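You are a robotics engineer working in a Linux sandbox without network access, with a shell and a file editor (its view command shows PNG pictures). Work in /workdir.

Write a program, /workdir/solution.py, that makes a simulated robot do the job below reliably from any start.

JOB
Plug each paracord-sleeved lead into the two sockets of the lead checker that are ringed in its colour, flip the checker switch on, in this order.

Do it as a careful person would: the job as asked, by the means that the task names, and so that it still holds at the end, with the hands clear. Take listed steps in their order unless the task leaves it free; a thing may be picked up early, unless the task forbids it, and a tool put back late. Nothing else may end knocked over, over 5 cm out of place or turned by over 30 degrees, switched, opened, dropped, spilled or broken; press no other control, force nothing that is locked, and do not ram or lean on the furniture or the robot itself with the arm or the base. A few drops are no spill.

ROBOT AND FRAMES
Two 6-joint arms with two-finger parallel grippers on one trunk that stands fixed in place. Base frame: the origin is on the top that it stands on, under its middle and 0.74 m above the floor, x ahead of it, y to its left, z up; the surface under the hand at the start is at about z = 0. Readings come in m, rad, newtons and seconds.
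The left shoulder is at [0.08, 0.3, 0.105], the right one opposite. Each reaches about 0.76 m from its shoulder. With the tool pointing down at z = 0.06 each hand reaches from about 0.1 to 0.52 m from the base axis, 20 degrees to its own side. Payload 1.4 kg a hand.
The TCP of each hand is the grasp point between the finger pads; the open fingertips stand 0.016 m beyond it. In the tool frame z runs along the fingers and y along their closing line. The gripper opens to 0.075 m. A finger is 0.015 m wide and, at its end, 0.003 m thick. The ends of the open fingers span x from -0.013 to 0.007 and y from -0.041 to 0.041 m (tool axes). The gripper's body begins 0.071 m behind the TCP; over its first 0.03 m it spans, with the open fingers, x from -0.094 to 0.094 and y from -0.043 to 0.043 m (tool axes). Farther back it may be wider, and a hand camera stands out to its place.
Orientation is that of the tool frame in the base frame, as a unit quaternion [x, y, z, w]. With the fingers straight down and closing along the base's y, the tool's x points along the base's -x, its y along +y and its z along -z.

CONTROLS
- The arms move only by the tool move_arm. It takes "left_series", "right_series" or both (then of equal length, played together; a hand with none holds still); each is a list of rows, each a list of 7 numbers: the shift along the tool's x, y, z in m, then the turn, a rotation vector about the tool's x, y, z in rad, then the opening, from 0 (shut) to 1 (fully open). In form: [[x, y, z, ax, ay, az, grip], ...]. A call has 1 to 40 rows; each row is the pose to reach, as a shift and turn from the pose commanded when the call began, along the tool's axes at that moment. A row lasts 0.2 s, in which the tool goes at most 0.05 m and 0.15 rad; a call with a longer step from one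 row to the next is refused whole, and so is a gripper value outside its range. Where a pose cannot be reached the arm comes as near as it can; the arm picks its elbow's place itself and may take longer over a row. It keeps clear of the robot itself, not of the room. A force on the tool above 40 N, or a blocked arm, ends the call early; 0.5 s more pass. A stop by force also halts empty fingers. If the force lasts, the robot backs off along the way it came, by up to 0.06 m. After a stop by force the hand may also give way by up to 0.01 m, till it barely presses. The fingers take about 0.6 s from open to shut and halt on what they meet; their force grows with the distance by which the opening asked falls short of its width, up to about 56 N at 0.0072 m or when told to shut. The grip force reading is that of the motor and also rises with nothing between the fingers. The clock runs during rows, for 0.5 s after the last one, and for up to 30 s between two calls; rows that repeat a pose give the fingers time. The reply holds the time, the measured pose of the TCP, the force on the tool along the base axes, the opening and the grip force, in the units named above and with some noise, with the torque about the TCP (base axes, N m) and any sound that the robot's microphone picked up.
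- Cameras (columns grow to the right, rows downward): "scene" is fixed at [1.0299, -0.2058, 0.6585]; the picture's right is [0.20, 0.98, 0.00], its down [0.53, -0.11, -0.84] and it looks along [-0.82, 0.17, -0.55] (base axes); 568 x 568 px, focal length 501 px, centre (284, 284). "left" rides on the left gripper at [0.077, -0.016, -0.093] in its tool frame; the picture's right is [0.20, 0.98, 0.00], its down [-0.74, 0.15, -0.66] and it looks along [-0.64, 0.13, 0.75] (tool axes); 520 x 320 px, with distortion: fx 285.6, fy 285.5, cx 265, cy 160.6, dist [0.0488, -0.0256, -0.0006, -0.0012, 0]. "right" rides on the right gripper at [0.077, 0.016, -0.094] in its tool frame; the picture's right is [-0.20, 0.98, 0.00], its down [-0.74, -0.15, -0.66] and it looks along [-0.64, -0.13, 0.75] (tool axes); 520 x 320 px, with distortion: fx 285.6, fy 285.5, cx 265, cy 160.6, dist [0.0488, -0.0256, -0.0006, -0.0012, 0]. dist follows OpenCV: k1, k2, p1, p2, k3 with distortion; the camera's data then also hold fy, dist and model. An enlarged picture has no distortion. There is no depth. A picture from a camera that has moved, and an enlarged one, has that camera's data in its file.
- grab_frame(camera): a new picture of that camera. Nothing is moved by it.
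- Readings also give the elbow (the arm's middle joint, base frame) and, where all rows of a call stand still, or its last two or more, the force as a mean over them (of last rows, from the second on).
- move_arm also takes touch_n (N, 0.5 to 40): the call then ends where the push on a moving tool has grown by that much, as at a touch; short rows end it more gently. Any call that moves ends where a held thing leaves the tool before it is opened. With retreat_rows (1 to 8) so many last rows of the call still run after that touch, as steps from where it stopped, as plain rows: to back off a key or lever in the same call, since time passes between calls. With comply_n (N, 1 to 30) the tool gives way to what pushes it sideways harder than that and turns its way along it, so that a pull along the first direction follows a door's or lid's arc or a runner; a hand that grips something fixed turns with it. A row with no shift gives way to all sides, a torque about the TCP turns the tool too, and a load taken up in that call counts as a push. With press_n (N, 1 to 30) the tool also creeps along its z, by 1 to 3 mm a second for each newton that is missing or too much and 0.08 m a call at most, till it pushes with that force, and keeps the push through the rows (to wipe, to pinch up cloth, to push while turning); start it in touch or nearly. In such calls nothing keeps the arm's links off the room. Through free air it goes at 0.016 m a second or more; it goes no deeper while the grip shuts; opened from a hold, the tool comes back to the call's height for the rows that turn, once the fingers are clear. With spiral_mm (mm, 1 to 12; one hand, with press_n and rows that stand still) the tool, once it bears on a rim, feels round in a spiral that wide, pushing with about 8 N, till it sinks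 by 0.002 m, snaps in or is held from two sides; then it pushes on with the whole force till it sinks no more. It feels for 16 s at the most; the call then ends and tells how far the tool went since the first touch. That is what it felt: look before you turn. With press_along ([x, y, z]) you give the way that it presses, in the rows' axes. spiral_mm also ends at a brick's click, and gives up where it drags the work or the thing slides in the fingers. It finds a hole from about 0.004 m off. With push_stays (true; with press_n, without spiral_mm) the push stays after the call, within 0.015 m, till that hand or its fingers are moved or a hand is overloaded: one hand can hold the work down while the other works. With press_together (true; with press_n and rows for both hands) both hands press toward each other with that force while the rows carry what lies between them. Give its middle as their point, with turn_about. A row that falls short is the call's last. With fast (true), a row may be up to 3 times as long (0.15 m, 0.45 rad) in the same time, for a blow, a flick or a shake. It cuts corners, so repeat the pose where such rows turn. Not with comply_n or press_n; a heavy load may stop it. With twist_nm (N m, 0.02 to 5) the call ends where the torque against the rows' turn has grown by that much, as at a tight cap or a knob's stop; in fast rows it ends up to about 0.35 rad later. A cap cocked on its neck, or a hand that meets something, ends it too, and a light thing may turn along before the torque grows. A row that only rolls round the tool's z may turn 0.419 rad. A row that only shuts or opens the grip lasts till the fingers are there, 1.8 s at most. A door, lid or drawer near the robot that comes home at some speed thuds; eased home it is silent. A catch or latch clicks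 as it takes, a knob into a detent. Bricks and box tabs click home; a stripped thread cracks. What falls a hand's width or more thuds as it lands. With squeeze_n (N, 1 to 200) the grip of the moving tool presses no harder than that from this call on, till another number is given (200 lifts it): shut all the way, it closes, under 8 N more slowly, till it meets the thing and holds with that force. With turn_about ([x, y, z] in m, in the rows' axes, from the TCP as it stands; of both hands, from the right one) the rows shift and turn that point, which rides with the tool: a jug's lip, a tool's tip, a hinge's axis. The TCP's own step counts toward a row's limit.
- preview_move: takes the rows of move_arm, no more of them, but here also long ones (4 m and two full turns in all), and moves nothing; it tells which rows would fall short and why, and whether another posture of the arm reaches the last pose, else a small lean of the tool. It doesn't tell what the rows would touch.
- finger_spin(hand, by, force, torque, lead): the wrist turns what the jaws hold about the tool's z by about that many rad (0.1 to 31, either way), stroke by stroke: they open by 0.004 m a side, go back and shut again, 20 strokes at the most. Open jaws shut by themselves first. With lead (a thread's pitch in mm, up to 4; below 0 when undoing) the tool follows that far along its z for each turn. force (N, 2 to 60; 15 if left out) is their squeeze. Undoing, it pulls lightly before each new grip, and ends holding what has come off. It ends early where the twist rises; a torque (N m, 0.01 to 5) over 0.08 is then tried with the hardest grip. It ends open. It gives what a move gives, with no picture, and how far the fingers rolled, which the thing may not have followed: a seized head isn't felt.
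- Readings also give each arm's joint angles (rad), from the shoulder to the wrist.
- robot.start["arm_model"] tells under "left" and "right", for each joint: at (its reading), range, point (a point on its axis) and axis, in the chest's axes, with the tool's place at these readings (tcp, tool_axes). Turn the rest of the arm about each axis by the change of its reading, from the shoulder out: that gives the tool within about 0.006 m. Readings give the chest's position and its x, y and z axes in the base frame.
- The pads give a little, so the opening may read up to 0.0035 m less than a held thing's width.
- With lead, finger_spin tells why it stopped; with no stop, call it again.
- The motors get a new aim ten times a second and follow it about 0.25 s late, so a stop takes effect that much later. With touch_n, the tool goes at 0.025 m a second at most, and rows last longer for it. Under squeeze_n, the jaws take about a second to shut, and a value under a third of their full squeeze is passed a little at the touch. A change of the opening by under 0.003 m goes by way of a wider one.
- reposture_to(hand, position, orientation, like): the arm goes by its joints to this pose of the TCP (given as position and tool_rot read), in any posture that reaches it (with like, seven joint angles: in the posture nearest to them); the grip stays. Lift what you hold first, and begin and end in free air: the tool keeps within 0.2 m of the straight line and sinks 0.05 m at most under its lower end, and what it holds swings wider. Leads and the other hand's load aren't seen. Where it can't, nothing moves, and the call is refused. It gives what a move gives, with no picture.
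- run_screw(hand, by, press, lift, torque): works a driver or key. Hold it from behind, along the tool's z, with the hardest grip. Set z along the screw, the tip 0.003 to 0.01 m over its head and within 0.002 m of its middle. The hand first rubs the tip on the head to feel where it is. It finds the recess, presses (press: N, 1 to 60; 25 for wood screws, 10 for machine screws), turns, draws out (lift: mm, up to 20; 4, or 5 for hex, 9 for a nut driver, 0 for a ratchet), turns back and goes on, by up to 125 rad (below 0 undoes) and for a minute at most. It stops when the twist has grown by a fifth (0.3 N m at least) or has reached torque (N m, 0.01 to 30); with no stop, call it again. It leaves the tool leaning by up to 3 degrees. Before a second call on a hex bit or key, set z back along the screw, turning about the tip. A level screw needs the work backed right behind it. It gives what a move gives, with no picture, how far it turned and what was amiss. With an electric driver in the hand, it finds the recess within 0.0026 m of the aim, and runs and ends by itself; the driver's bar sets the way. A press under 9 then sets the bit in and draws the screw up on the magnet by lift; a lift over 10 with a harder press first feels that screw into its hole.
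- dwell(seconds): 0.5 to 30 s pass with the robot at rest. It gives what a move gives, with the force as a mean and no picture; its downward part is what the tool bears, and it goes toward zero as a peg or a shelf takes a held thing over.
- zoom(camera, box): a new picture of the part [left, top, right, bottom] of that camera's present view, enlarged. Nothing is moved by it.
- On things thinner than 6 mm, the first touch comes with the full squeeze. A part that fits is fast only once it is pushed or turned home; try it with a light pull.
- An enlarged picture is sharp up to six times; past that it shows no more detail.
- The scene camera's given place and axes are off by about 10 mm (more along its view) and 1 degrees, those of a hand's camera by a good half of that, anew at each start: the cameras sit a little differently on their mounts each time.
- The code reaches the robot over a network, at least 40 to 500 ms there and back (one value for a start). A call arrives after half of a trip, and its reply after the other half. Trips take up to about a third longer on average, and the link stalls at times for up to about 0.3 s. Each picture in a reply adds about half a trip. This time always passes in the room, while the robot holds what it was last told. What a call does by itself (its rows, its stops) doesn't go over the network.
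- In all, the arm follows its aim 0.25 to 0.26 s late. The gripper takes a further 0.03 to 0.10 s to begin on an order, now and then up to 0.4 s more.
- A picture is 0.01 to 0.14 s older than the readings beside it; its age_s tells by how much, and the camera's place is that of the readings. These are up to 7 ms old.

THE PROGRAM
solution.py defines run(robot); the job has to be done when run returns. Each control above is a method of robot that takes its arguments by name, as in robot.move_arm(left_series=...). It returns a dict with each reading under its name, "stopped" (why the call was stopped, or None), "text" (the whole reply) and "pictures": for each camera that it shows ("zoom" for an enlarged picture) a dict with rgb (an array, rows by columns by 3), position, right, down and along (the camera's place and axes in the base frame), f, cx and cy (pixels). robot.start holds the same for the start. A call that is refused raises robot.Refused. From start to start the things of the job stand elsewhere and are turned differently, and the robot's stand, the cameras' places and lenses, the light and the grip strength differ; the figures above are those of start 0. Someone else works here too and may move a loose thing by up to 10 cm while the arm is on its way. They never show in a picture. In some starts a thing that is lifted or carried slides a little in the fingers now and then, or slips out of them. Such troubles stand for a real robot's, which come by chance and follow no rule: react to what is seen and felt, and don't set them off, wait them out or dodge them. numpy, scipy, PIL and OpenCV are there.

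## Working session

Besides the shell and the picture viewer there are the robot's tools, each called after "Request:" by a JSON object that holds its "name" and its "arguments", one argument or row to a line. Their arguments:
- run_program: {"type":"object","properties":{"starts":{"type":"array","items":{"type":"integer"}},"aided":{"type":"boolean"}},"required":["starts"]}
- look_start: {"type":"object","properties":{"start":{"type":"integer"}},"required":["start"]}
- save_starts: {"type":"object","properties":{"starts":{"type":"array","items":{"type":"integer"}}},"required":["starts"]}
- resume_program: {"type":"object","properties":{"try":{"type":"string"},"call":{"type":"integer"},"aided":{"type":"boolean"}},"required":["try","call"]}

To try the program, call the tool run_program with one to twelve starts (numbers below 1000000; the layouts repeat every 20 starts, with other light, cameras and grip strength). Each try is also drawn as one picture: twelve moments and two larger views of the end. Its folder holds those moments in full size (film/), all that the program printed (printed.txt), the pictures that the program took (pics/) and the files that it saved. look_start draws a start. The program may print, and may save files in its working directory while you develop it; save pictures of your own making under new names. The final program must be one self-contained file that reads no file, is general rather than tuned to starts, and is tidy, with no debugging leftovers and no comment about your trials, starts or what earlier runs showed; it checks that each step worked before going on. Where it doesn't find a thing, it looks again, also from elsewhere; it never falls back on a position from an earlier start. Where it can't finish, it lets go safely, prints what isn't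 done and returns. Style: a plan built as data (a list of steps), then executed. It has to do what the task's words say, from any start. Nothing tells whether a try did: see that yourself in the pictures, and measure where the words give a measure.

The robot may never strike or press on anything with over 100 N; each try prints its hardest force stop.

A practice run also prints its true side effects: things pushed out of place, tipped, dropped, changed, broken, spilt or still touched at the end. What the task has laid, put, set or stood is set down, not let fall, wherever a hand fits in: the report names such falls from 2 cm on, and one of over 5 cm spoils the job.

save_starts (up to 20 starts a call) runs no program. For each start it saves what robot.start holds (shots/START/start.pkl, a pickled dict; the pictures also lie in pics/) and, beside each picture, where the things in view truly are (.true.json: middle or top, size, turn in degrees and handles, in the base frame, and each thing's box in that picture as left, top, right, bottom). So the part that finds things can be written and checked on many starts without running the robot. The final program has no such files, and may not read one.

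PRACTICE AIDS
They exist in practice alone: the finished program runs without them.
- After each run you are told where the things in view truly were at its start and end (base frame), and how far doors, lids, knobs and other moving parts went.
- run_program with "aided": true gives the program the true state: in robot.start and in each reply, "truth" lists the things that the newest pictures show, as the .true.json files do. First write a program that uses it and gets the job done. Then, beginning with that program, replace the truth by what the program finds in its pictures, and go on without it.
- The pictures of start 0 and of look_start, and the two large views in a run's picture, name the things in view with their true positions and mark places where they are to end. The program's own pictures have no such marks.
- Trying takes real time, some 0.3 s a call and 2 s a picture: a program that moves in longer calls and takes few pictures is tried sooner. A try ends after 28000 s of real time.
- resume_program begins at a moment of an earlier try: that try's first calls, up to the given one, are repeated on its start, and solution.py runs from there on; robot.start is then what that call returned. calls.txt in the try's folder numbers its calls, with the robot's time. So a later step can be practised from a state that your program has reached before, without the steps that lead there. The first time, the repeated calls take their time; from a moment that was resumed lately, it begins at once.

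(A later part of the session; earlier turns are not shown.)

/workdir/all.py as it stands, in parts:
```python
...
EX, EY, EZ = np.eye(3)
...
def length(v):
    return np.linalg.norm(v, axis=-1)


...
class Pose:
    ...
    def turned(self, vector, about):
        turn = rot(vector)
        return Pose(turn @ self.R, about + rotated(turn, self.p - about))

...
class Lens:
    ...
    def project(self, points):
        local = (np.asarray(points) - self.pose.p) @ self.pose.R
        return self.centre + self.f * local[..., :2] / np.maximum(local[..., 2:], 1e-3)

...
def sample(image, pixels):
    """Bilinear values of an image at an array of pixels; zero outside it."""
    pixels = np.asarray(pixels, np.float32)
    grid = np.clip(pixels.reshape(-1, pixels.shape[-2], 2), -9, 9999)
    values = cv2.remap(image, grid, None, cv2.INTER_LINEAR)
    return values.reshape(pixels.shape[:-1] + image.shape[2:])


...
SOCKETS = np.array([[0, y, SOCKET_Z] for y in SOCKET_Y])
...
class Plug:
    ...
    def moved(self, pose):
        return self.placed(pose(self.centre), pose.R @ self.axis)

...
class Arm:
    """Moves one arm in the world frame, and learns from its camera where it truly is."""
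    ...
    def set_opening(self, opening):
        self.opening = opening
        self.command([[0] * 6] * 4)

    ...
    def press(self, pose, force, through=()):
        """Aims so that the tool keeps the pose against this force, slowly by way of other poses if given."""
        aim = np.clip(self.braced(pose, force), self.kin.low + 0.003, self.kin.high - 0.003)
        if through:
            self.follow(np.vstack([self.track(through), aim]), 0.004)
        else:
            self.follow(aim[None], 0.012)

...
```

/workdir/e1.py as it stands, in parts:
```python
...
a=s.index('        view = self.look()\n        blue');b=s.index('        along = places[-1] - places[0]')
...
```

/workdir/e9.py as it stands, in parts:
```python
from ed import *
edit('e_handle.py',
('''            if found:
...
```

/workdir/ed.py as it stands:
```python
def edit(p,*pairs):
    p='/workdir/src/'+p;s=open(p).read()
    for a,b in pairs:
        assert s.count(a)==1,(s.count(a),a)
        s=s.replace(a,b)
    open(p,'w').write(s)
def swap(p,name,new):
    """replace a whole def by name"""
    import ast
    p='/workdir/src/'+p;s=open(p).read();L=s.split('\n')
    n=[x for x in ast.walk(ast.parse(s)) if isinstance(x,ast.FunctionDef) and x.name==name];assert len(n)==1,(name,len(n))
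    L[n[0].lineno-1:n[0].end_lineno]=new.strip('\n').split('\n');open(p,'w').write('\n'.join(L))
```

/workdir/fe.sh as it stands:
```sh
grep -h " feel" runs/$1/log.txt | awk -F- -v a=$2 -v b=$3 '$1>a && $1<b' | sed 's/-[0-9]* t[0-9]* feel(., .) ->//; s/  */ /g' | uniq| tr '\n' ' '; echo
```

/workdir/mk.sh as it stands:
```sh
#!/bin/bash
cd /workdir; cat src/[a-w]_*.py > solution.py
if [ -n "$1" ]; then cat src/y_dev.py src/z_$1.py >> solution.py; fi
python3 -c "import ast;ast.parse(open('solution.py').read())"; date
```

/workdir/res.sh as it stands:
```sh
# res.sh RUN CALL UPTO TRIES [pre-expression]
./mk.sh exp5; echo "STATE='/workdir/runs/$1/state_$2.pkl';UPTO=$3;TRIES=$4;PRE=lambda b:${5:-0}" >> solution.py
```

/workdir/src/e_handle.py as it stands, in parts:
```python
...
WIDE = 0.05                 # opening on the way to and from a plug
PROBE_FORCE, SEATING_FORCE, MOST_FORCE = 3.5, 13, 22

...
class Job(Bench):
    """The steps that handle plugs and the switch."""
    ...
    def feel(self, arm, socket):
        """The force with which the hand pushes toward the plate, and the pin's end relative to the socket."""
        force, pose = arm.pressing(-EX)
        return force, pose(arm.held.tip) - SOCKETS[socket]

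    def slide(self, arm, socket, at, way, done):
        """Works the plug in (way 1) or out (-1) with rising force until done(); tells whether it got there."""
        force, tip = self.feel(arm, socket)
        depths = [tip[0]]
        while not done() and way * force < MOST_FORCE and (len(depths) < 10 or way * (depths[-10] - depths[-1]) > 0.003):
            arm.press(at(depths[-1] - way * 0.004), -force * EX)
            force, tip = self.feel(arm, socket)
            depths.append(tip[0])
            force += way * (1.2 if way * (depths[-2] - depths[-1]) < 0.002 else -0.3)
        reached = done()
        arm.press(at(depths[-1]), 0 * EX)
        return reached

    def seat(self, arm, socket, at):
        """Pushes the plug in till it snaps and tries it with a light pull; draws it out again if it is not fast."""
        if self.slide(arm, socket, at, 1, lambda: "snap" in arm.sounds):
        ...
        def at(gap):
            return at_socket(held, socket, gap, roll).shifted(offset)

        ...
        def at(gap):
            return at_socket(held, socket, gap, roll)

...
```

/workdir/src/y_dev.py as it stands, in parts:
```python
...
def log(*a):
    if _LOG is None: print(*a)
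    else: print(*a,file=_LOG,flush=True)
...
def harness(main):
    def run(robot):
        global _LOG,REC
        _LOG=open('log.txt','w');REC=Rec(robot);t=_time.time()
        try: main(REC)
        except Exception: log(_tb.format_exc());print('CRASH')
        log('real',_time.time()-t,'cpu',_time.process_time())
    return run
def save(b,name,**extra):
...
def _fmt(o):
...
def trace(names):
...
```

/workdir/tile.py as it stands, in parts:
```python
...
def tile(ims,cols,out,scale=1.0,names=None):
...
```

```bash
cd /workdir; cat > e10.py <<'E'
from ed import *
swap('e_handle.py','slide','''
    def slide(self, arm, socket, at, way, done):
        """Works the plug in (way 1) or out (-1) with rising force, rocking it where it jams; tells whether done() came."""
        force, tip = self.feel(arm, socket)
        depths, hinges = [tip[0]], itertools.cycle([EY, -EY, EZ, -EZ])
        while not done() and way * force < MOST_FORCE and (len(depths) < 14 or way * (depths[-14] - depths[-1]) > 0.003):
            rock = ROCKING * next(hinges) if way * force > SEATING_FORCE else np.zeros(3)
            arm.press(at(depths[-1] - way * 0.004).turned(rock, SOCKETS[socket]), -force * EX)
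            force, tip = self.feel(arm, socket)
            depths.append(tip[0])
            force += way * (1.2 if way * (depths[-2] - depths[-1]) < 0.002 and not rock.any() else -0.3)
        reached = done()
        arm.press(at(depths[-1]), 0 * EX)
        return reached
''')
edit('e_handle.py',('''PROBE_FORCE, SEATING''','''ROCKING = 0.06              # rad by which a jammed plug is rocked
PROBE_FORCE, SEATING'''))
E
python3 e10.py; ls runs/016_start30[79]/state_2* runs/016_start312/state_2*; sh res.sh 016_start307 227 5 1
```

```text
runs/016_start307/state_227.pkl
runs/016_start309/state_225.pkl
runs/016_start312/state_222.pkl
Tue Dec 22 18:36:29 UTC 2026
```

Request:
{"name": "resume_program", "arguments": {
  "try": "016_start307",
  "call": 227
}}

```text
start 307: the program ran to its end; ended at 569 s after 60 calls; force stops 0; side effects: none; picture: runs/017_start307/film.png
truly, at the start (base frame, m): yellow lead middle [0.482, 0.318, 0.004]; yellow plug middle [0.359, 0.276, 0.008], turned 100.0 degrees; yellow plug middle [0.352, 0.319, 0.008], turned 99.0 degrees; teal lead middle [0.368, 0.271, 0.003]; teal plug middle [0.245, 0.274, 0.006], turned 78.0 degrees; teal plug middle [0.254, 0.317, 0.006], turned 79.0 degrees; red lead middle [0.538, -0.35, 0.003]; red plug middle [0.411, -0.383, 0.008], turned 95.0 degrees; red plug middle [0.407, -0.339, 0.008], turned 95.0 degrees; purple lead middle [0.404, 0.119, 0.003]; purple plug middle [0.478, 0.011, 0.008], turned -155.0 degrees; purple plug middle [0.439, -0.007, 0.008], turned -155.0 degrees; green lead middle [0.513, -0.238, 0.003]; green plug middle [0.397, -0.196, 0.006], turned 60.0 degrees; green plug middle [0.419, -0.158, 0.006], turned 60.0 degrees; checker switch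 middle [0.225, 0.037, 0.079], slid to 0.0 (shut 0.0, open 0.018)
truly, at the end (base frame, m): yellow lead middle [0.348, -0.039, 0.025]; yellow plug middle [0.255, 0.083, 0.034], turned 90.0 degrees; yellow plug middle [0.255, -0.161, 0.034], turned 90.0 degrees; teal lead middle [0.364, 0.259, 0.003]; teal plug middle [0.243, 0.275, 0.006], turned 72.0 degrees; teal plug middle [0.256, 0.319, 0.006], turned 73.0 degrees; red lead middle [0.538, -0.35, 0.003]; red plug middle [0.411, -0.383, 0.008], turned 95.0 degrees; red plug middle [0.407, -0.339, 0.008], turned 95.0 degrees; purple lead middle [0.382, -0.005, 0.017]; purple plug middle [0.256, -0.053, 0.034], turned 90.0 degrees; purple plug middle [0.255, 0.047, 0.034], turned 90.0 degrees; green lead middle [0.513, -0.238, 0.003]; green plug middle [0.397, -0.196, 0.006], turned 60.0 degrees; green plug middle [0.419, -0.158, 0.006], turned 60.0 degrees; checker switch middle [0.225, 0.037, 0.079], slid to 0.0 (shut 0.0, open 0.018)
truly, parts that move: checker switch slides from 0 (shut) to 18 (open) mm: 0 at the start, 0 to 0 on the way, 0 at the end
['red', 'green', 'teal']
```

```bash
cd /workdir; python3 lg.py 017_*; sh fe.sh 017_start307 0 200; sh res.sh 016_start309 225 5 1
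```

```text
017_start307: |Ly0 x1 real 111
34 (2.48, [-11.5 -1.4 1.4]) 35 (1.9, [-13.3 -1.8 1.4]) 36 (3.41, [-16.1 -1.5 1.2]) 37 (3.14, [-18.9 -1.6 1.1]) 38 (2.85, [-19.2 -1.6 1. ]) 39 (4.49, [-19.5 -1.2 0.8]) 40 (6.32, [-20. -1.5 0.7]) 41 (7.99, [-20.8 -1.9 0.9]) 42 (9.89, [-21.2 -2.3 0.4]) 43 (11.8, [-22.3 -2.9 0.7]) 44 (14.8, [-25.8 -4. 0.8]) 45 (13.4, [-33.5 -3.6 0.3]) 46 (0.783, [-32.5 -1.9 0.4]) 47 (-2.85, [-30. -0.4 0.1]) 
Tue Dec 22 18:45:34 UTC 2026
```

Request:
{"name": "resume_program", "arguments": {
  "try": "016_start309",
  "call": 225
}}

```text
start 309: the program ran to its end; ended at 461 s after 66 calls; force stops 0; side effects: none; picture: runs/018_start309/film.png
truly, at the start (base frame, m): yellow lead middle [0.298, 0.257, 0.008]; yellow plug middle [0.17, 0.25, 0.008], turned 87.0 degrees; yellow plug middle [0.172, 0.294, 0.008], turned 87.0 degrees; teal lead middle [0.375, 0.299, 0.003]; teal plug middle [0.287, 0.213, 0.006], turned 124.0 degrees; teal plug middle [0.262, 0.249, 0.006], turned 124.0 degrees; red lead middle [0.453, -0.443, 0.003]; red plug middle [0.322, -0.446, 0.008], turned 82.0 degrees; red plug middle [0.328, -0.403, 0.008], turned 82.0 degrees; purple lead middle [0.435, 0.066, 0.003]; purple plug middle [0.382, -0.054, 0.008], turned 146.0 degrees; purple plug middle [0.346, -0.029, 0.008], turned 146.0 degrees; green lead middle [0.438, -0.345, 0.003]; green plug middle [0.316, -0.33, 0.006], turned 73.0 degrees; green plug middle [0.329, -0.288, 0.006], turned 73.0 degrees; checker switch middle [0.225, -0.013, 0.079], slid to 0.0 (shut 0.0, open 0.018)
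truly, at the end (base frame, m): yellow lead middle [0.346, -0.09, 0.025]; yellow plug middle [0.256, 0.033, 0.034], turned 89.0 degrees; yellow plug middle [0.255, -0.211, 0.034], turned 91.0 degrees; teal lead middle [0.377, 0.294, 0.003]; teal plug middle [0.287, 0.213, 0.006], turned 124.0 degrees; teal plug middle [0.273, 0.23, 0.006], turned 127.0 degrees; red lead middle [0.453, -0.443, 0.003]; red plug middle [0.322, -0.446, 0.008], turned 82.0 degrees; red plug middle [0.328, -0.403, 0.008], turned 82.0 degrees; purple lead middle [0.381, -0.054, 0.018]; purple plug middle [0.255, -0.103, 0.034], turned 90.0 degrees; purple plug middle [0.255, -0.003, 0.034], turned 90.0 degrees; green lead middle [0.438, -0.345, 0.003]; green plug middle [0.316, -0.33, 0.006], turned 73.0 degrees; green plug middle [0.329, -0.288, 0.006], turned 73.0 degrees; checker switch middle [0.225, -0.013, 0.079], slid to 0.0 (shut 0.0, open 0.018)
truly, parts that move: checker switch slides from 0 (shut) to 18 (open) mm: 0 at the start, 0 to 0 on the way, 0 at the end
['red', 'green', 'teal']
```

```bash
cd /workdir; python3 lg.py 018_*; sh fe.sh 018_start309 0 200
```

```text
018_start309: |Ly0 x2 real 103
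35 (3.91, [-3.4 -0.2 -3.4]) 36 (4.98, [-4.3 -0.9 -3.5]) 38 (1.28, [-12.1 0.5 2.4]) 39 (1.06, [-13.3 0.2 2.4]) 40 (2.39, [-13.7 -0.3 2. ]) 41 (3.87, [-14.2 -0.8 2. ]) 42 (5.42, [-15.3 -0.7 1.8]) 43 (7.14, [-16. -0.5 1.4]) 44 (7.85, [-21.1 -0.2 1.7]) 45 (7.42, [-22.3 -0.8 1.9]) 46 (8.98, [-22.8 -0.7 1.2]) 47 (10.9, [-23.3 -0.8 1.1]) 48 (12.9, [-23.5 -1.2 1.2]) 49 (14.9, [-32.2 -1.4 1.6]) 50 (14, [-36.7 -2.4 -0.5]) 51 (1.32, [-33.6 -1.2 -0. ]) 52 (-1.96, [-30.3 0.5 -0.3]) 
```

```bash
cd /workdir; cat > e11.py <<'E'
from ed import *
swap('e_handle.py','slide','''
    def slide(self, arm, socket, at, way, done):
        """Works the plug in (way 1) or out (-1) with rising force, rocking it where it jams; tells whether done() came."""
        force, tip = self.feel(arm, socket)
        depths, hinges = [tip[0]], itertools.cycle([EY, -EY, EZ, -EZ])
        while not done() and way * force < MOST_FORCE and (len(depths) < 14 or way * (depths[-14] - depths[-1]) > 0.003):
            pose, rise = at(depths[-1] - way * 0.004), 1.2
            if way * force > SEATING_FORCE:
                pose, rise = pose.turned(ROCKING * next(hinges), SOCKETS[socket]), 0.4
            arm.press(pose, -force * EX)
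            force, tip = self.feel(arm, socket)
            depths.append(tip[0])
            force += way * (rise if way * (depths[-2] - depths[-1]) < 0.002 else -0.3)
        reached = done()
        arm.press(at(depths[-1]), 0 * EX)
        return reached
''')
E
python3 e11.py; cat > src/z_exp6.py <<'E'

_run=run
import sys as _sys
def main(robot):
    trace("choose spot_plug approach pick check_hold put_down feel seat insert deliver next_lead survey let_go find_loose choose_drag drag press_home unplug push_switch learn_arm find_checker free_hands laying_pose")
    stock=Job.take_stock
    def take_stock(b):
        stock(b)
        if all(a.corners is not None for a in b.arms): save(b,'cal' if not _os.path.exists('state_cal.pkl') else REC.n)
    Job.take_stock=take_stock
    grip=Arm.check_grip;rng=np.random.default_rng(int(robot.start['pictures']['scene']['rgb'].sum()));left=[3]
    def check_grip(a):
        if _sys._getframe(1).f_code.co_name=='haul' and left[0] and rng.random()<0.03:
            left[0]-=1;log('DROP',REC.n,_fmt(a.held.moved(a.pose)));a.set_opening(0.024);a.set_opening(0)
        grip(a)
    Arm.check_grip=check_grip
    _run(robot)
run=harness(main)
E
./mk.sh exp6
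```

```text
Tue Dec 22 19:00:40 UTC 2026
```

Request:
{"name": "run_program", "arguments": {
  "starts": [404,406,411,414,417,419],
  "aided": true
}}

```text
start 404: the program ran to its end; ended at 1059 s after 696 calls; force stops 0; side effects: none; picture: runs/019_start404/film.png
truly, at the start (base frame, m): yellow lead middle [0.325, 0.194, 0.003]; yellow plug middle [0.198, 0.223, 0.008], turned 67.0 degrees; yellow plug middle [0.215, 0.264, 0.008], turned 67.0 degrees; teal lead middle [0.498, 0.278, 0.003]; teal plug middle [0.378, 0.307, 0.006], turned 67.0 degrees; teal plug middle [0.396, 0.347, 0.006], turned 67.0 degrees; red lead middle [0.353, -0.366, 0.003]; red plug middle [0.239, -0.432, 0.008], turned 111.0 degrees; red plug middle [0.224, -0.391, 0.008], turned 111.0 degrees; purple lead middle [0.478, 0.021, 0.003]; purple plug middle [0.435, -0.102, 0.008], turned 151.0 degrees; purple plug middle [0.396, -0.081, 0.008], turned 151.0 degrees; green lead middle [0.441, -0.189, 0.003]; green plug middle [0.338, -0.256, 0.006], turned 113.0 degrees; green plug middle [0.321, -0.216, 0.006], turned 113.0 degrees; checker switch middle [0.225, -0.013, 0.079], slid to 0.0 (shut 0.0, open 0.018)
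truly, at the end (base frame, m): yellow lead middle [0.347, -0.088, 0.024]; yellow plug middle [0.255, 0.033, 0.034], turned 89.0 degrees; yellow plug middle [0.255, -0.211, 0.034], turned 91.0 degrees; teal lead middle [0.341, -0.018, 0.034]; teal plug middle [0.263, 0.14, 0.034], turned 88.0 degrees; teal plug middle [0.263, -0.175, 0.034], turned 91.0 degrees; red lead middle [0.351, -0.021, 0.025]; red plug middle [0.255, 0.105, 0.034], turned 89.0 degrees; red plug middle [0.255, -0.139, 0.034], turned 91.0 degrees; purple lead middle [0.381, -0.053, 0.015]; purple plug middle [0.255, -0.103, 0.034], turned 90.0 degrees; purple plug middle [0.256, -0.003, 0.034], turned 90.0 degrees; green lead middle [0.369, 0.002, 0.018]; green plug middle [0.263, 0.069, 0.034], turned 89.0 degrees; green plug middle [0.263, -0.067, 0.034], turned 91.0 degrees; checker switch middle [0.225, 0.005, 0.079], slid to 0.018 (shut 0.0, open 0.018)
truly, parts that move: checker switch slides from 0 (shut) to 18 (open) mm: 0 at the start, 0 to 18 on the way, 18 at the end
All leads are plugged and the checker is on.

start 406: the program ran to its end; ended at 793 s after 617 calls; force stops 0; side effects: none; picture: runs/019_start406/film.png
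truly, at the start (base frame, m): yellow lead middle [0.527, 0.129, 0.003]; yellow plug middle [0.397, 0.116, 0.008], turned 86.0 degrees; yellow plug middle [0.4, 0.16, 0.008], turned 86.0 degrees; teal lead middle [0.391, 0.304, 0.003]; teal plug middle [0.269, 0.289, 0.006], turned 87.0 degrees; teal plug middle [0.271, 0.332, 0.006], turned 87.0 degrees; red lead middle [0.304, -0.363, 0.003]; red plug middle [0.186, -0.419, 0.008], turned 106.0 degrees; red plug middle [0.174, -0.377, 0.008], turned 106.0 degrees; purple lead middle [0.579, -0.031, 0.002]; purple plug middle [0.516, -0.146, 0.007], turned 141.0 degrees; purple plug middle [0.482, -0.118, 0.007], turned 141.0 degrees; green lead middle [0.434, -0.238, 0.003]; green plug middle [0.311, -0.248, 0.006], turned 105.0 degrees; checker switch middle [0.225, -0.013, 0.079], slid to 0.0 (shut 0.0, open 0.018); middle gear middle [0.265, 0.585, 0.011], turned 90.0 degrees
truly, at the end (base frame, m): yellow lead middle [0.527, 0.129, 0.003]; yellow plug middle [0.397, 0.116, 0.008], turned 86.0 degrees; yellow plug middle [0.4, 0.16, 0.008], turned 86.0 degrees; teal lead middle [0.391, 0.304, 0.003]; teal plug middle [0.269, 0.289, 0.006], turned 87.0 degrees; teal plug middle [0.271, 0.332, 0.006], turned 87.0 degrees; red lead middle [0.304, -0.363, 0.003]; red plug middle [0.186, -0.419, 0.008], turned 106.0 degrees; red plug middle [0.174, -0.377, 0.008], turned 106.0 degrees; purple lead middle [0.381, -0.048, 0.017]; purple plug middle [0.255, -0.103, 0.034], turned 90.0 degrees; purple plug middle [0.255, -0.003, 0.034], turned 91.0 degrees; green lead middle [0.39, -0.049, 0.012]; green plug middle [0.265, -0.067, 0.034], turned 89.0 degrees; green plug middle [0.277, -0.007, 0.006], turned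 85.0 degrees; checker switch middle [0.225, -0.013, 0.079], slid to 0.0 (shut 0.0, open 0.018)
truly, parts that move: checker switch slides from 0 (shut) to 18 (open) mm: 0 at the start, 0 to 0 on the way, 0 at the end
Could not plug lead 2 of 5: the green plug is not to be seen where it was.
Not done: plug lead 2 of 5; plug lead 3 of 5; plug lead 4 of 5; plug lead 5 of 5; switch the checker on.
Leads not plugged: red, yellow, green, teal

start 411: the program ran to its end; ended at 832 s after 654 calls; force stops 0; side effects: none; picture: runs/019_start411/film.png
truly, at the start (base frame, m): yellow lead middle [0.361, 0.186, 0.006]; yellow plug middle [0.235, 0.217, 0.008], turned -102.0 degrees; yellow plug middle [0.265, 0.265, 0.009], turned -135.0 degrees; teal lead middle [0.513, 0.302, 0.003]; teal plug middle [0.391, 0.292, 0.006], turned 85.0 degrees; teal plug middle [0.395, 0.336, 0.006], turned 85.0 degrees; red lead middle [0.357, -0.403, 0.003]; red plug middle [0.227, -0.386, 0.008], turned 73.0 degrees; red plug middle [0.24, -0.344, 0.008], turned 73.0 degrees; purple lead middle [0.367, 0.09, 0.003]; purple plug middle [0.458, -0.005, 0.008], turned -144.0 degrees; purple plug middle [0.421, -0.028, 0.008], turned -146.0 degrees; green lead middle [0.556, -0.291, 0.003]; green plug middle [0.443, -0.242, 0.006], turned 57.0 degrees; green plug middle [0.467, -0.205, 0.006], turned 57.0 degrees; checker switch middle [0.225, -0.013, 0.079], slid to 0.0 (shut 0.0, open 0.018)
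truly, at the end (base frame, m): yellow lead middle [0.327, -0.099, 0.028]; yellow plug middle [0.255, 0.033, 0.034], turned -91.0 degrees; yellow plug middle [0.255, -0.211, 0.034], turned -90.0 degrees; teal lead middle [0.341, -0.018, 0.032]; teal plug middle [0.263, 0.14, 0.034], turned 89.0 degrees; teal plug middle [0.263, -0.175, 0.034], turned 91.0 degrees; red lead middle [0.347, -0.018, 0.025]; red plug middle [0.255, 0.105, 0.034], turned 90.0 degrees; red plug middle [0.255, -0.139, 0.034], turned 90.0 degrees; purple lead middle [0.381, -0.05, 0.016]; purple plug middle [0.255, -0.103, 0.034], turned 90.0 degrees; purple plug middle [0.255, -0.003, 0.034], turned 90.0 degrees; green lead middle [0.37, 0.001, 0.02]; green plug middle [0.263, 0.069, 0.034], turned 89.0 degrees; green plug middle [0.263, -0.067, 0.034], turned 91.0 degrees; checker switch middle [0.225, 0.005, 0.079], slid to 0.018 (shut 0.0, open 0.018)
truly, parts that move: checker switch slides from 0 (shut) to 18 (open) mm: 0 at the start, 0 to 18 on the way, 18 at the end
All leads are plugged and the checker is on.

start 414: the program ran to its end; ended at 964 s after 706 calls; force stops 0; side effects: none; picture: runs/019_start414/film.png
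truly, at the start (base frame, m): yellow lead middle [0.31, 0.231, 0.003]; yellow plug middle [0.18, 0.238, 0.008], turned 77.0 degrees; yellow plug middle [0.19, 0.281, 0.008], turned 77.0 degrees; teal lead middle [0.521, 0.268, 0.003]; teal plug middle [0.4, 0.245, 0.006], turned 90.0 degrees; teal plug middle [0.4, 0.289, 0.006], turned 91.0 degrees; red lead middle [0.51, -0.39, 0.003]; red plug middle [0.389, -0.442, 0.008], turned 104.0 degrees; red plug middle [0.379, -0.399, 0.008], turned 104.0 degrees; purple lead middle [0.377, 0.069, 0.003]; purple plug middle [0.401, -0.06, 0.008], turned -179.0 degrees; purple plug middle [0.357, -0.06, 0.008], turned -179.0 degrees; green lead middle [0.421, -0.245, 0.003]; green plug middle [0.334, -0.333, 0.006], turned 125.0 degrees; green plug middle [0.309, -0.296, 0.006], turned 125.0 degrees; checker switch middle [0.225, -0.013, 0.079], slid to 0.0 (shut 0.0, open 0.018)
truly, at the end (base frame, m): yellow lead middle [0.349, -0.088, 0.027]; yellow plug middle [0.255, 0.033, 0.034], turned 89.0 degrees; yellow plug middle [0.255, -0.211, 0.034], turned 91.0 degrees; teal lead middle [0.341, -0.018, 0.035]; teal plug middle [0.263, 0.14, 0.034], turned 88.0 degrees; teal plug middle [0.263, -0.175, 0.034], turned 91.0 degrees; red lead middle [0.352, -0.02, 0.025]; red plug middle [0.255, 0.105, 0.034], turned 89.0 degrees; red plug middle [0.255, -0.139, 0.034], turned 90.0 degrees; purple lead middle [0.381, -0.052, 0.014]; purple plug middle [0.256, -0.103, 0.034], turned 90.0 degrees; purple plug middle [0.255, -0.003, 0.034], turned 90.0 degrees; green lead middle [0.369, 0.002, 0.019]; green plug middle [0.263, 0.069, 0.034], turned 89.0 degrees; green plug middle [0.263, -0.067, 0.034], turned 91.0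 degrees; checker switch middle [0.225, 0.005, 0.079], slid to 0.018 (shut 0.0, open 0.018)
truly, parts that move: checker switch slides from 0 (shut) to 18 (open) mm: 0 at the start, 0 to 18 on the way, 18 at the end
All leads are plugged and the checker is on.

start 417: the program ran to its end; ended at 955 s after 681 calls; force stops 0; side effects: none; picture: runs/019_start417/film.png
truly, at the start (base frame, m): yellow lead middle [0.389, 0.238, 0.003]; yellow plug middle [0.259, 0.24, 0.008], turned 79.0 degrees; yellow plug middle [0.267, 0.283, 0.008], turned 79.0 degrees; teal lead middle [0.475, 0.352, 0.003]; teal plug middle [0.357, 0.318, 0.006], turned 96.0 degrees; teal plug middle [0.353, 0.362, 0.006], turned 96.0 degrees; red lead middle [0.306, -0.435, 0.003]; red plug middle [0.191, -0.372, 0.008], turned 52.0 degrees; purple lead middle [0.375, -0.063, 0.003]; purple plug middle [0.391, -0.192, 0.008], turned 177.0 degrees; purple plug middle [0.347, -0.19, 0.008], turned 177.0 degrees; green lead middle [0.513, -0.248, 0.003]; green plug middle [0.407, -0.312, 0.006], turned 111.0 degrees; green plug middle [0.392, -0.271, 0.006], turned 111.0 degrees; checker switch middle [0.225, -0.013, 0.079], slid to 0.0 (shut 0.0, open 0.018); middle gear middle [0.265, 0.585, 0.011], turned 90.0 degrees
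truly, at the end (base frame, m): yellow lead middle [0.347, -0.087, 0.025]; yellow plug middle [0.255, 0.033, 0.034], turned 89.0 degrees; yellow plug middle [0.255, -0.211, 0.034], turned 91.0 degrees; teal lead middle [0.34, -0.017, 0.033]; teal plug middle [0.263, 0.141, 0.034], turned 89.0 degrees; teal plug middle [0.263, -0.175, 0.034], turned 91.0 degrees; red lead middle [0.349, -0.019, 0.027]; red plug middle [0.255, 0.105, 0.034], turned 90.0 degrees; red plug middle [0.256, -0.139, 0.034], turned 90.0 degrees; purple lead middle [0.381, -0.052, 0.014]; purple plug middle [0.255, -0.103, 0.034], turned 90.0 degrees; purple plug middle [0.255, -0.003, 0.034], turned 90.0 degrees; green lead middle [0.369, 0.002, 0.018]; green plug middle [0.264, 0.069, 0.034], turned 89.0 degrees; green plug middle [0.263, -0.067, 0.034], turned 91.0 degrees; checker switch middle [0.225, 0.005, 0.079], slid to 0.018 (shut 0.0, open 0.018)
truly, parts that move: checker switch slides from 0 (shut) to 18 (open) mm: 0 at the start, 0 to 18 on the way, 18 at the end
All leads are plugged and the checker is on.

start 419: the program ran to its end; ended at 1234 s after 891 calls; force stops 0; side effects: none; picture: runs/019_start419/film.png
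truly, at the start (base frame, m): yellow lead middle [0.467, 0.23, 0.003]; yellow plug middle [0.346, 0.18, 0.008], turned 102.0 degrees; yellow plug middle [0.337, 0.223, 0.008], turned 102.0 degrees; teal lead middle [0.31, 0.318, 0.003]; teal plug middle [0.222, 0.232, 0.006], turned 124.0 degrees; red lead middle [0.371, -0.361, 0.005]; purple lead middle [0.444, -0.079, 0.003]; purple plug middle [0.422, -0.208, 0.008], turned 161.0 degrees; purple plug middle [0.381, -0.193, 0.008], turned 161.0 degrees; green lead middle [0.401, -0.303, 0.005]; green plug middle [0.285, -0.331, 0.006], turned 94.0 degrees; checker switch middle [0.225, -0.013, 0.079], slid to 0.0 (shut 0.0, open 0.018); middle gear middle [0.265, 0.585, 0.011], turned 90.0 degrees; small gear middle [0.18, 0.568, 0.021], turned 90.0 degrees; spacer sleeve middle [0.11, 0.59, 0.013], turned 90.0 degrees
truly, at the end (base frame, m): yellow lead middle [0.348, -0.089, 0.031]; yellow plug middle [0.255, 0.033, 0.034], turned 89.0 degrees; yellow plug middle [0.255, -0.211, 0.034], turned 90.0 degrees; teal lead middle [0.339, -0.017, 0.032]; teal plug middle [0.263, 0.141, 0.034], turned 89.0 degrees; teal plug middle [0.263, -0.175, 0.034], turned 91.0 degrees; red lead middle [0.348, -0.019, 0.026]; red plug middle [0.255, 0.105, 0.034], turned 89.0 degrees; red plug middle [0.255, -0.139, 0.034], turned 91.0 degrees; purple lead middle [0.38, -0.052, 0.013]; purple plug middle [0.255, -0.103, 0.034], turned 90.0 degrees; purple plug middle [0.255, -0.003, 0.034], turned 90.0 degrees; green lead middle [0.378, 0.003, 0.017]; green plug middle [0.263, -0.067, 0.034], turned 90.0 degrees; green plug middle [0.263, 0.069, 0.034], turned 90.0 degrees; checker switch middle [0.225, 0.005, 0.079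], slid to 0.018 (shut 0.0, open 0.018)
truly, parts that move: checker switch slides from 0 (shut) to 18 (open) mm: 0 at the start, 0 to 18 on the way, 18 at the end
All leads are plugged and the checker is on.
```

```bash
cd /workdir; python3 lg.py '019_*' | sed 's/ |[LR][a-z][0-9] x1/./g'
```

```text
019_start404:... |Rg7 {DROP 235 <green c[102 103.8 90.2] y180.0 u-4.8 s0.70> } { [236] {'heard': 'thud'} } !237 deliver: green plug is not between fingers; |Lg7 {DROP 271 <green c[76.1 105.1 89.2] y179.7 u-1.6 s0.83> } { [272] {'heard': 'thud'} } !273 insert: green plug is not between fingers; |Lg7 x3 |Ly6 {DROP 359 <yellow c[52.8 69.9 35.6] y179.9 u0.2 s0.65> } !361 insert: yellow plug is not between fingers;...... { [687] {'heard': 'click'} } 688:push_switch real 1024
019_start406:. |Rp3 {DROP 138 <purple c[243.5 -106.3 88.1] y-88.2 u-1.6 s0.80> } { [139] {'heard': 'thud'} } !140 deliver: purple plug is not between fingers;. |Rg4 {DROP 220 <green c[35.7 -33.1 34.6] y-179.7 u-0.2 s0.68> } !222 insert: green plug is not between fingers;. |none 288:drag |none !306 drag: right hand's load snagged; |none !327 drag: right hand's load snagged; |none 352:drag |none !370 drag: right hand's load snagged; |Lg7 !392 spot_plug: green plug is not to be seen where it was; |none !410 drag: right hand's load snagged; |Lg7 !432 spot_plug: green plug is not to be seen where it was; |none 453:drag |Lg7 !466 spot_plug: green plug is not to be seen where it was; |Rg7 !478 spot_plug: green plug is not to be seen where it was; |Lg7 !490 spot_plug: green plug is not to be seen where it was; |Rg7 !502 spot_plug: green plug is not to be seen where it was; |none !513 drag: green cord is not to be seen where it was; |Lg7 !525 spot_plug: green plug is not to be seen where it was; |Rg7 !537 spot_plug: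 green plug is not to be seen where it was; |Lg7 !549 spot_plug: green plug is not to be seen where it was; |Rg7 !561 spot_plug: green plug is not to be seen where it was; |none !572 drag: green cord is not to be seen where it was; |Lg7 !584 spot_plug: green plug is not to be seen where it was; |Rg7 !596 spot_plug: green plug is not to be seen where it was; |Lg7 !608 spot_plug: green plug is not to be seen where it was; real 731
019_start411:... |Rg7 {DROP 238 <green c[114.8 15.7 89.5] y-161.4 u-9.0 s0.81> } !240 deliver: green plug is not between fingers; |none !260 drag: right hand's load snagged;... |Rr2 {DROP 432 <red c[80.9 -313.5 89.8] y163.4 u0.4 s0.71> } !434 deliver: red plug is not between fingers;.... { [645] {'heard': 'click'} } 646:push_switch real 867
019_start414:... |Rg7 {DROP 239 <green c[100.2 104.2 90.2] y179.7 u-6.0 s0.78> } { [240] {'heard': 'thud'} } !241 deliver: green plug is not between fingers; |Lg7 x2 |Ly6 {DROP 314 <yellow c[68.7 268.4 89.8] y167.4 u0.1 s0.80> } { [315] {'heard': 'thud'} } !316 deliver: yellow plug is not between fingers; |Ry6 !332 approach: right hand cannot get over yellow plug;. |Ly0 {DROP 407 <yellow c[104.1 -65.7 90.9] y170.0 u-14.9 s0.81> } !409 deliver: yellow plug is not between fingers; |Ry0 !430 deliver: yellow plug needs another grip; 439:put_down..... { [697] {'heard': 'click'} } 698:push_switch real 986
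019_start417:. |Rp3 x3. |Rg7 {DROP 236 <green c[132.6 -86.2 91.4] y-139.6 u-2.1 s0.78> } { [237] {'heard': 'thud'} } !238 deliver: green plug is not between fingers; |Lg7 {DROP 266 <green c[98.9 103.3 89.7] y-179.7 u0.4 s0.82> } { [267] {'heard': 'thud'} } !268 deliver: green plug is not between fingers;. |Ly6 {DROP 348 <yellow c[100.6 96.5 90.5] y178.4 u-0.1 s0.74> } !350 deliver: yellow plug is not between fingers;...... { [672] {'heard': 'click'} } 673:push_switch real 960
019_start419:... |Rg7 {DROP 237 <green c[100.3 -44 89.4] y-162.6 u-4.1 s0.80> } !239 deliver: green plug is not between fingers; |none !258 drag: right hand's load snagged; |none !279 drag: left hand's load snagged; |none !300 drag: right hand's load snagged; |none !321 drag: left hand's load snagged; |none !342 drag: left hand's load snagged; |none !363 drag: left hand's load snagged; |none !384 drag: left hand's load snagged; |none !405 drag: left hand's load snagged; { [447] {'heard': 'pop'} } !449 seat: green plug did not snap home; 461:put_down |Lg4 x2. |Rr2 {DROP 571 <red c[100.9 -109.1 89] y-176.5 u0.2 s0.72> } !573 deliver: red plug is not between fingers;... |Ly0 x2.. { [882] {'heard': 'click'} } 883:push_switch real 1231
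```

```bash
cd /workdir; cat > near.py <<'E'
import sys;from dev import *
# near.py cols scale RUN:n ... : the area before the checker, as the scene camera saw it
fs=[];ns=[]
for a in sys.argv[3:]:
    if ':' in a: run,a=a.split(':')
    have=sorted(int(f.split('_')[-1][:-4]) for f in glob.glob(f'runs/{run}/state_[0-9]*.pkl'))
    for n in (['cal'] if a=='cal' else [n for n in have if int(a.split('-')[0])<=n<=int(a.split('-')[-1])]):
        r,b=stock(run,n);res=0.0009
        xs=np.arange(-0.07,0.28,res);ys=np.arange(-0.23,0.23,res)
        P=np.stack([*np.meshgrid(xs,ys,indexing='ij'),np.full((len(xs),len(ys)),0.005)],-1);best=np.full(P.shape[:2],1e9);im=np.zeros(P.shape[:2]+(3,),np.uint8)
        for v in b.tiles:
            px=v.project(P);d=np.abs(px-v.size/2).max(-1)+1e-3*length(px-v.size/2);m=d<best;best[m]=d[m];im[m]=sample(bgr(v),px)[m]
        f=f'v/top{len(fs)}.png';cv2.imwrite(f,im);fs.append(f);ns.append(f'{run[4:]} {n}')
tile(fs,int(sys.argv[1]),'v/a.jpg',float(sys.argv[2]),ns)
E
python3 near.py 4 0.75 019_start406:260-385 019_start411:240-275 019_start419:240-295 400-420;  python3 lg.py 019_start406 255 400 | cut -c1-500; python3 lg.py 019_start419 240 260 | cut -c1-500;  python3 lg.py 019_start419 400 470 | cut -c1-900; sh fe.sh 019_start419 410 450
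```

```text
019_start406: x1 |276 survey() occ [] seated 3 knob 22.5
276 t412  None |276 choose_drag(green, (<green c[26.8 -43.7 6] y-155.9 u-0.3 s0.80>)) -> (R, <green c[75.7 -24.2 6] y-165.0 u-0.0 s0.73>, [45 -77.9 0]) |288 drag(R, <green c[75.7 -24.2 6] y-165.0 u-0.0 s0.73>, [45 -77.9 0]) -> None |298 survey() occ [] seated 3 knob 22.5
298 t439  None |298 choose_drag(green, (<green c[26.1 -64.7 6] y-152.8 u-0.3 s0.75>)) -> (R, <green c[171.1 -44.6 6] y165.0 u0.0 s0.72>, [45 -77.9 0]) !306 drag: right hand's load snagged; |319 survey() occ [] seated 3 knob 22.5
319 t465  None |319 choose_drag(green, (<green c[26.1 -65.2 6] y-152.6 u-0.3 s0.77>)) -> (R, <green c[137 -36.8 6] y165.0 u0.0 s0.63>, [45 -77.9 0]) !327 drag: right hand's load snagged; |340 survey() occ [] seated 3 knob 22.5
340 t491  None |340 choose_drag(green, (<green c[18.9 -68.8 6] y-149.7 u-0.1 s0.69>)) -> (R, <green c[130.8 -10.8 6] y-165.0 u-0.0 s1.00>, [68.9 -57.9 0]) |352 drag(R, <green c[130.8 -10.8 6] y-165.0 u-0.0 s1.00>, [68.9 -57.9 0]) -> None |362 survey() occ [] seated 3 knob 22.5
362 t523  None |362 choose_drag(green, (<green c[24.2 -46 6] y178.9 u-0.8 s0.61>)) -> (R, <green c[73 -30.3 6] y-165.0 u-0.0 s0.68>, [45 -77.9 0]) !370 drag: right hand's load snagged; |383 survey() occ [] seated 3 knob 22.5
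389 t558  (L, <green c[342.7 285.6 6] y160.6 u-0.6 s0.65>, (0, 0.0698, -0.349, 0.008), 7) !392 spot_plug: green plug is not to be seen where it was;
019_start419: |250 survey() occ [] seated 3 knob 22.3
250 t388  None |250 choose_drag(green, (<green c[21.4 -59.4 6] y177.5 u0.0 s0.56>)) -> (R, <green c[77.5 -29.2 6] y-172.5 u-0.0 s1.00>, [45 -77.9 0]) !258 drag: right hand's load snagged;
019_start419: !405 drag: left hand's load snagged; |418 survey() occ [4] seated 2 knob 22.3 { [447] {'heard': 'pop'} } !449 seat: green plug did not snap home; |449 laying_pose(L) -> P[162 160 18] |461 put_down(L) -> None
422 (-0.112, [-10.4 1. 1.5]) 423 (-0.137, [-11.2 1. 1.5]) 424 (1.33, [-12.2 1.1 1.3]) 425 (2.63, [-12.4 1.3 1.6]) 426 (4.1, [-12.1 1.2 1.3]) 427 (6.02, [-12.4 1.2 0.8]) 428 (7.89, [-12.8 1. 1. ]) 429 (9.64, [-13.1 0.8 1.1]) 430 (11.2, [-16.7 1.2 1. ]) 431 (11.2, [-17.3 0.9 0.8]) 432 (13, [-17.3 1. 0.7]) 433 (15.7, [-17.7 -0. 0.8]) 434 (16.5, [-17.4 0.7 -0.1]) 435 (18.7, [-17.9 -0.2 0. ]) 436 (19.7, [-17.5 0.8 -0. ]) 437 (18.5, [-18.6 -0.4 0.5]) 438 (19.5, [-17.7 0.7 -0.5]) 439 (21.7, [-17.6 -0.5 -0.6]) 440 (0.365, [-16.3 0.3 0.8]) 441 (0.571, [-15.2 0. 0.6]) 442 (-1.34, [-14.9 0.7 0.7]) 443 (-3.63, [-15.2 0.7 0.8]) 444 (-5.59, [-15.1 0.8 0.4]) 445 (-8, [-15.4 0.9 0.9]) 446 (-10.4, [-15.1 1.2 1.4]) 447 (-1.34, [ 32.9 -11.8 -7. ]) 
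```

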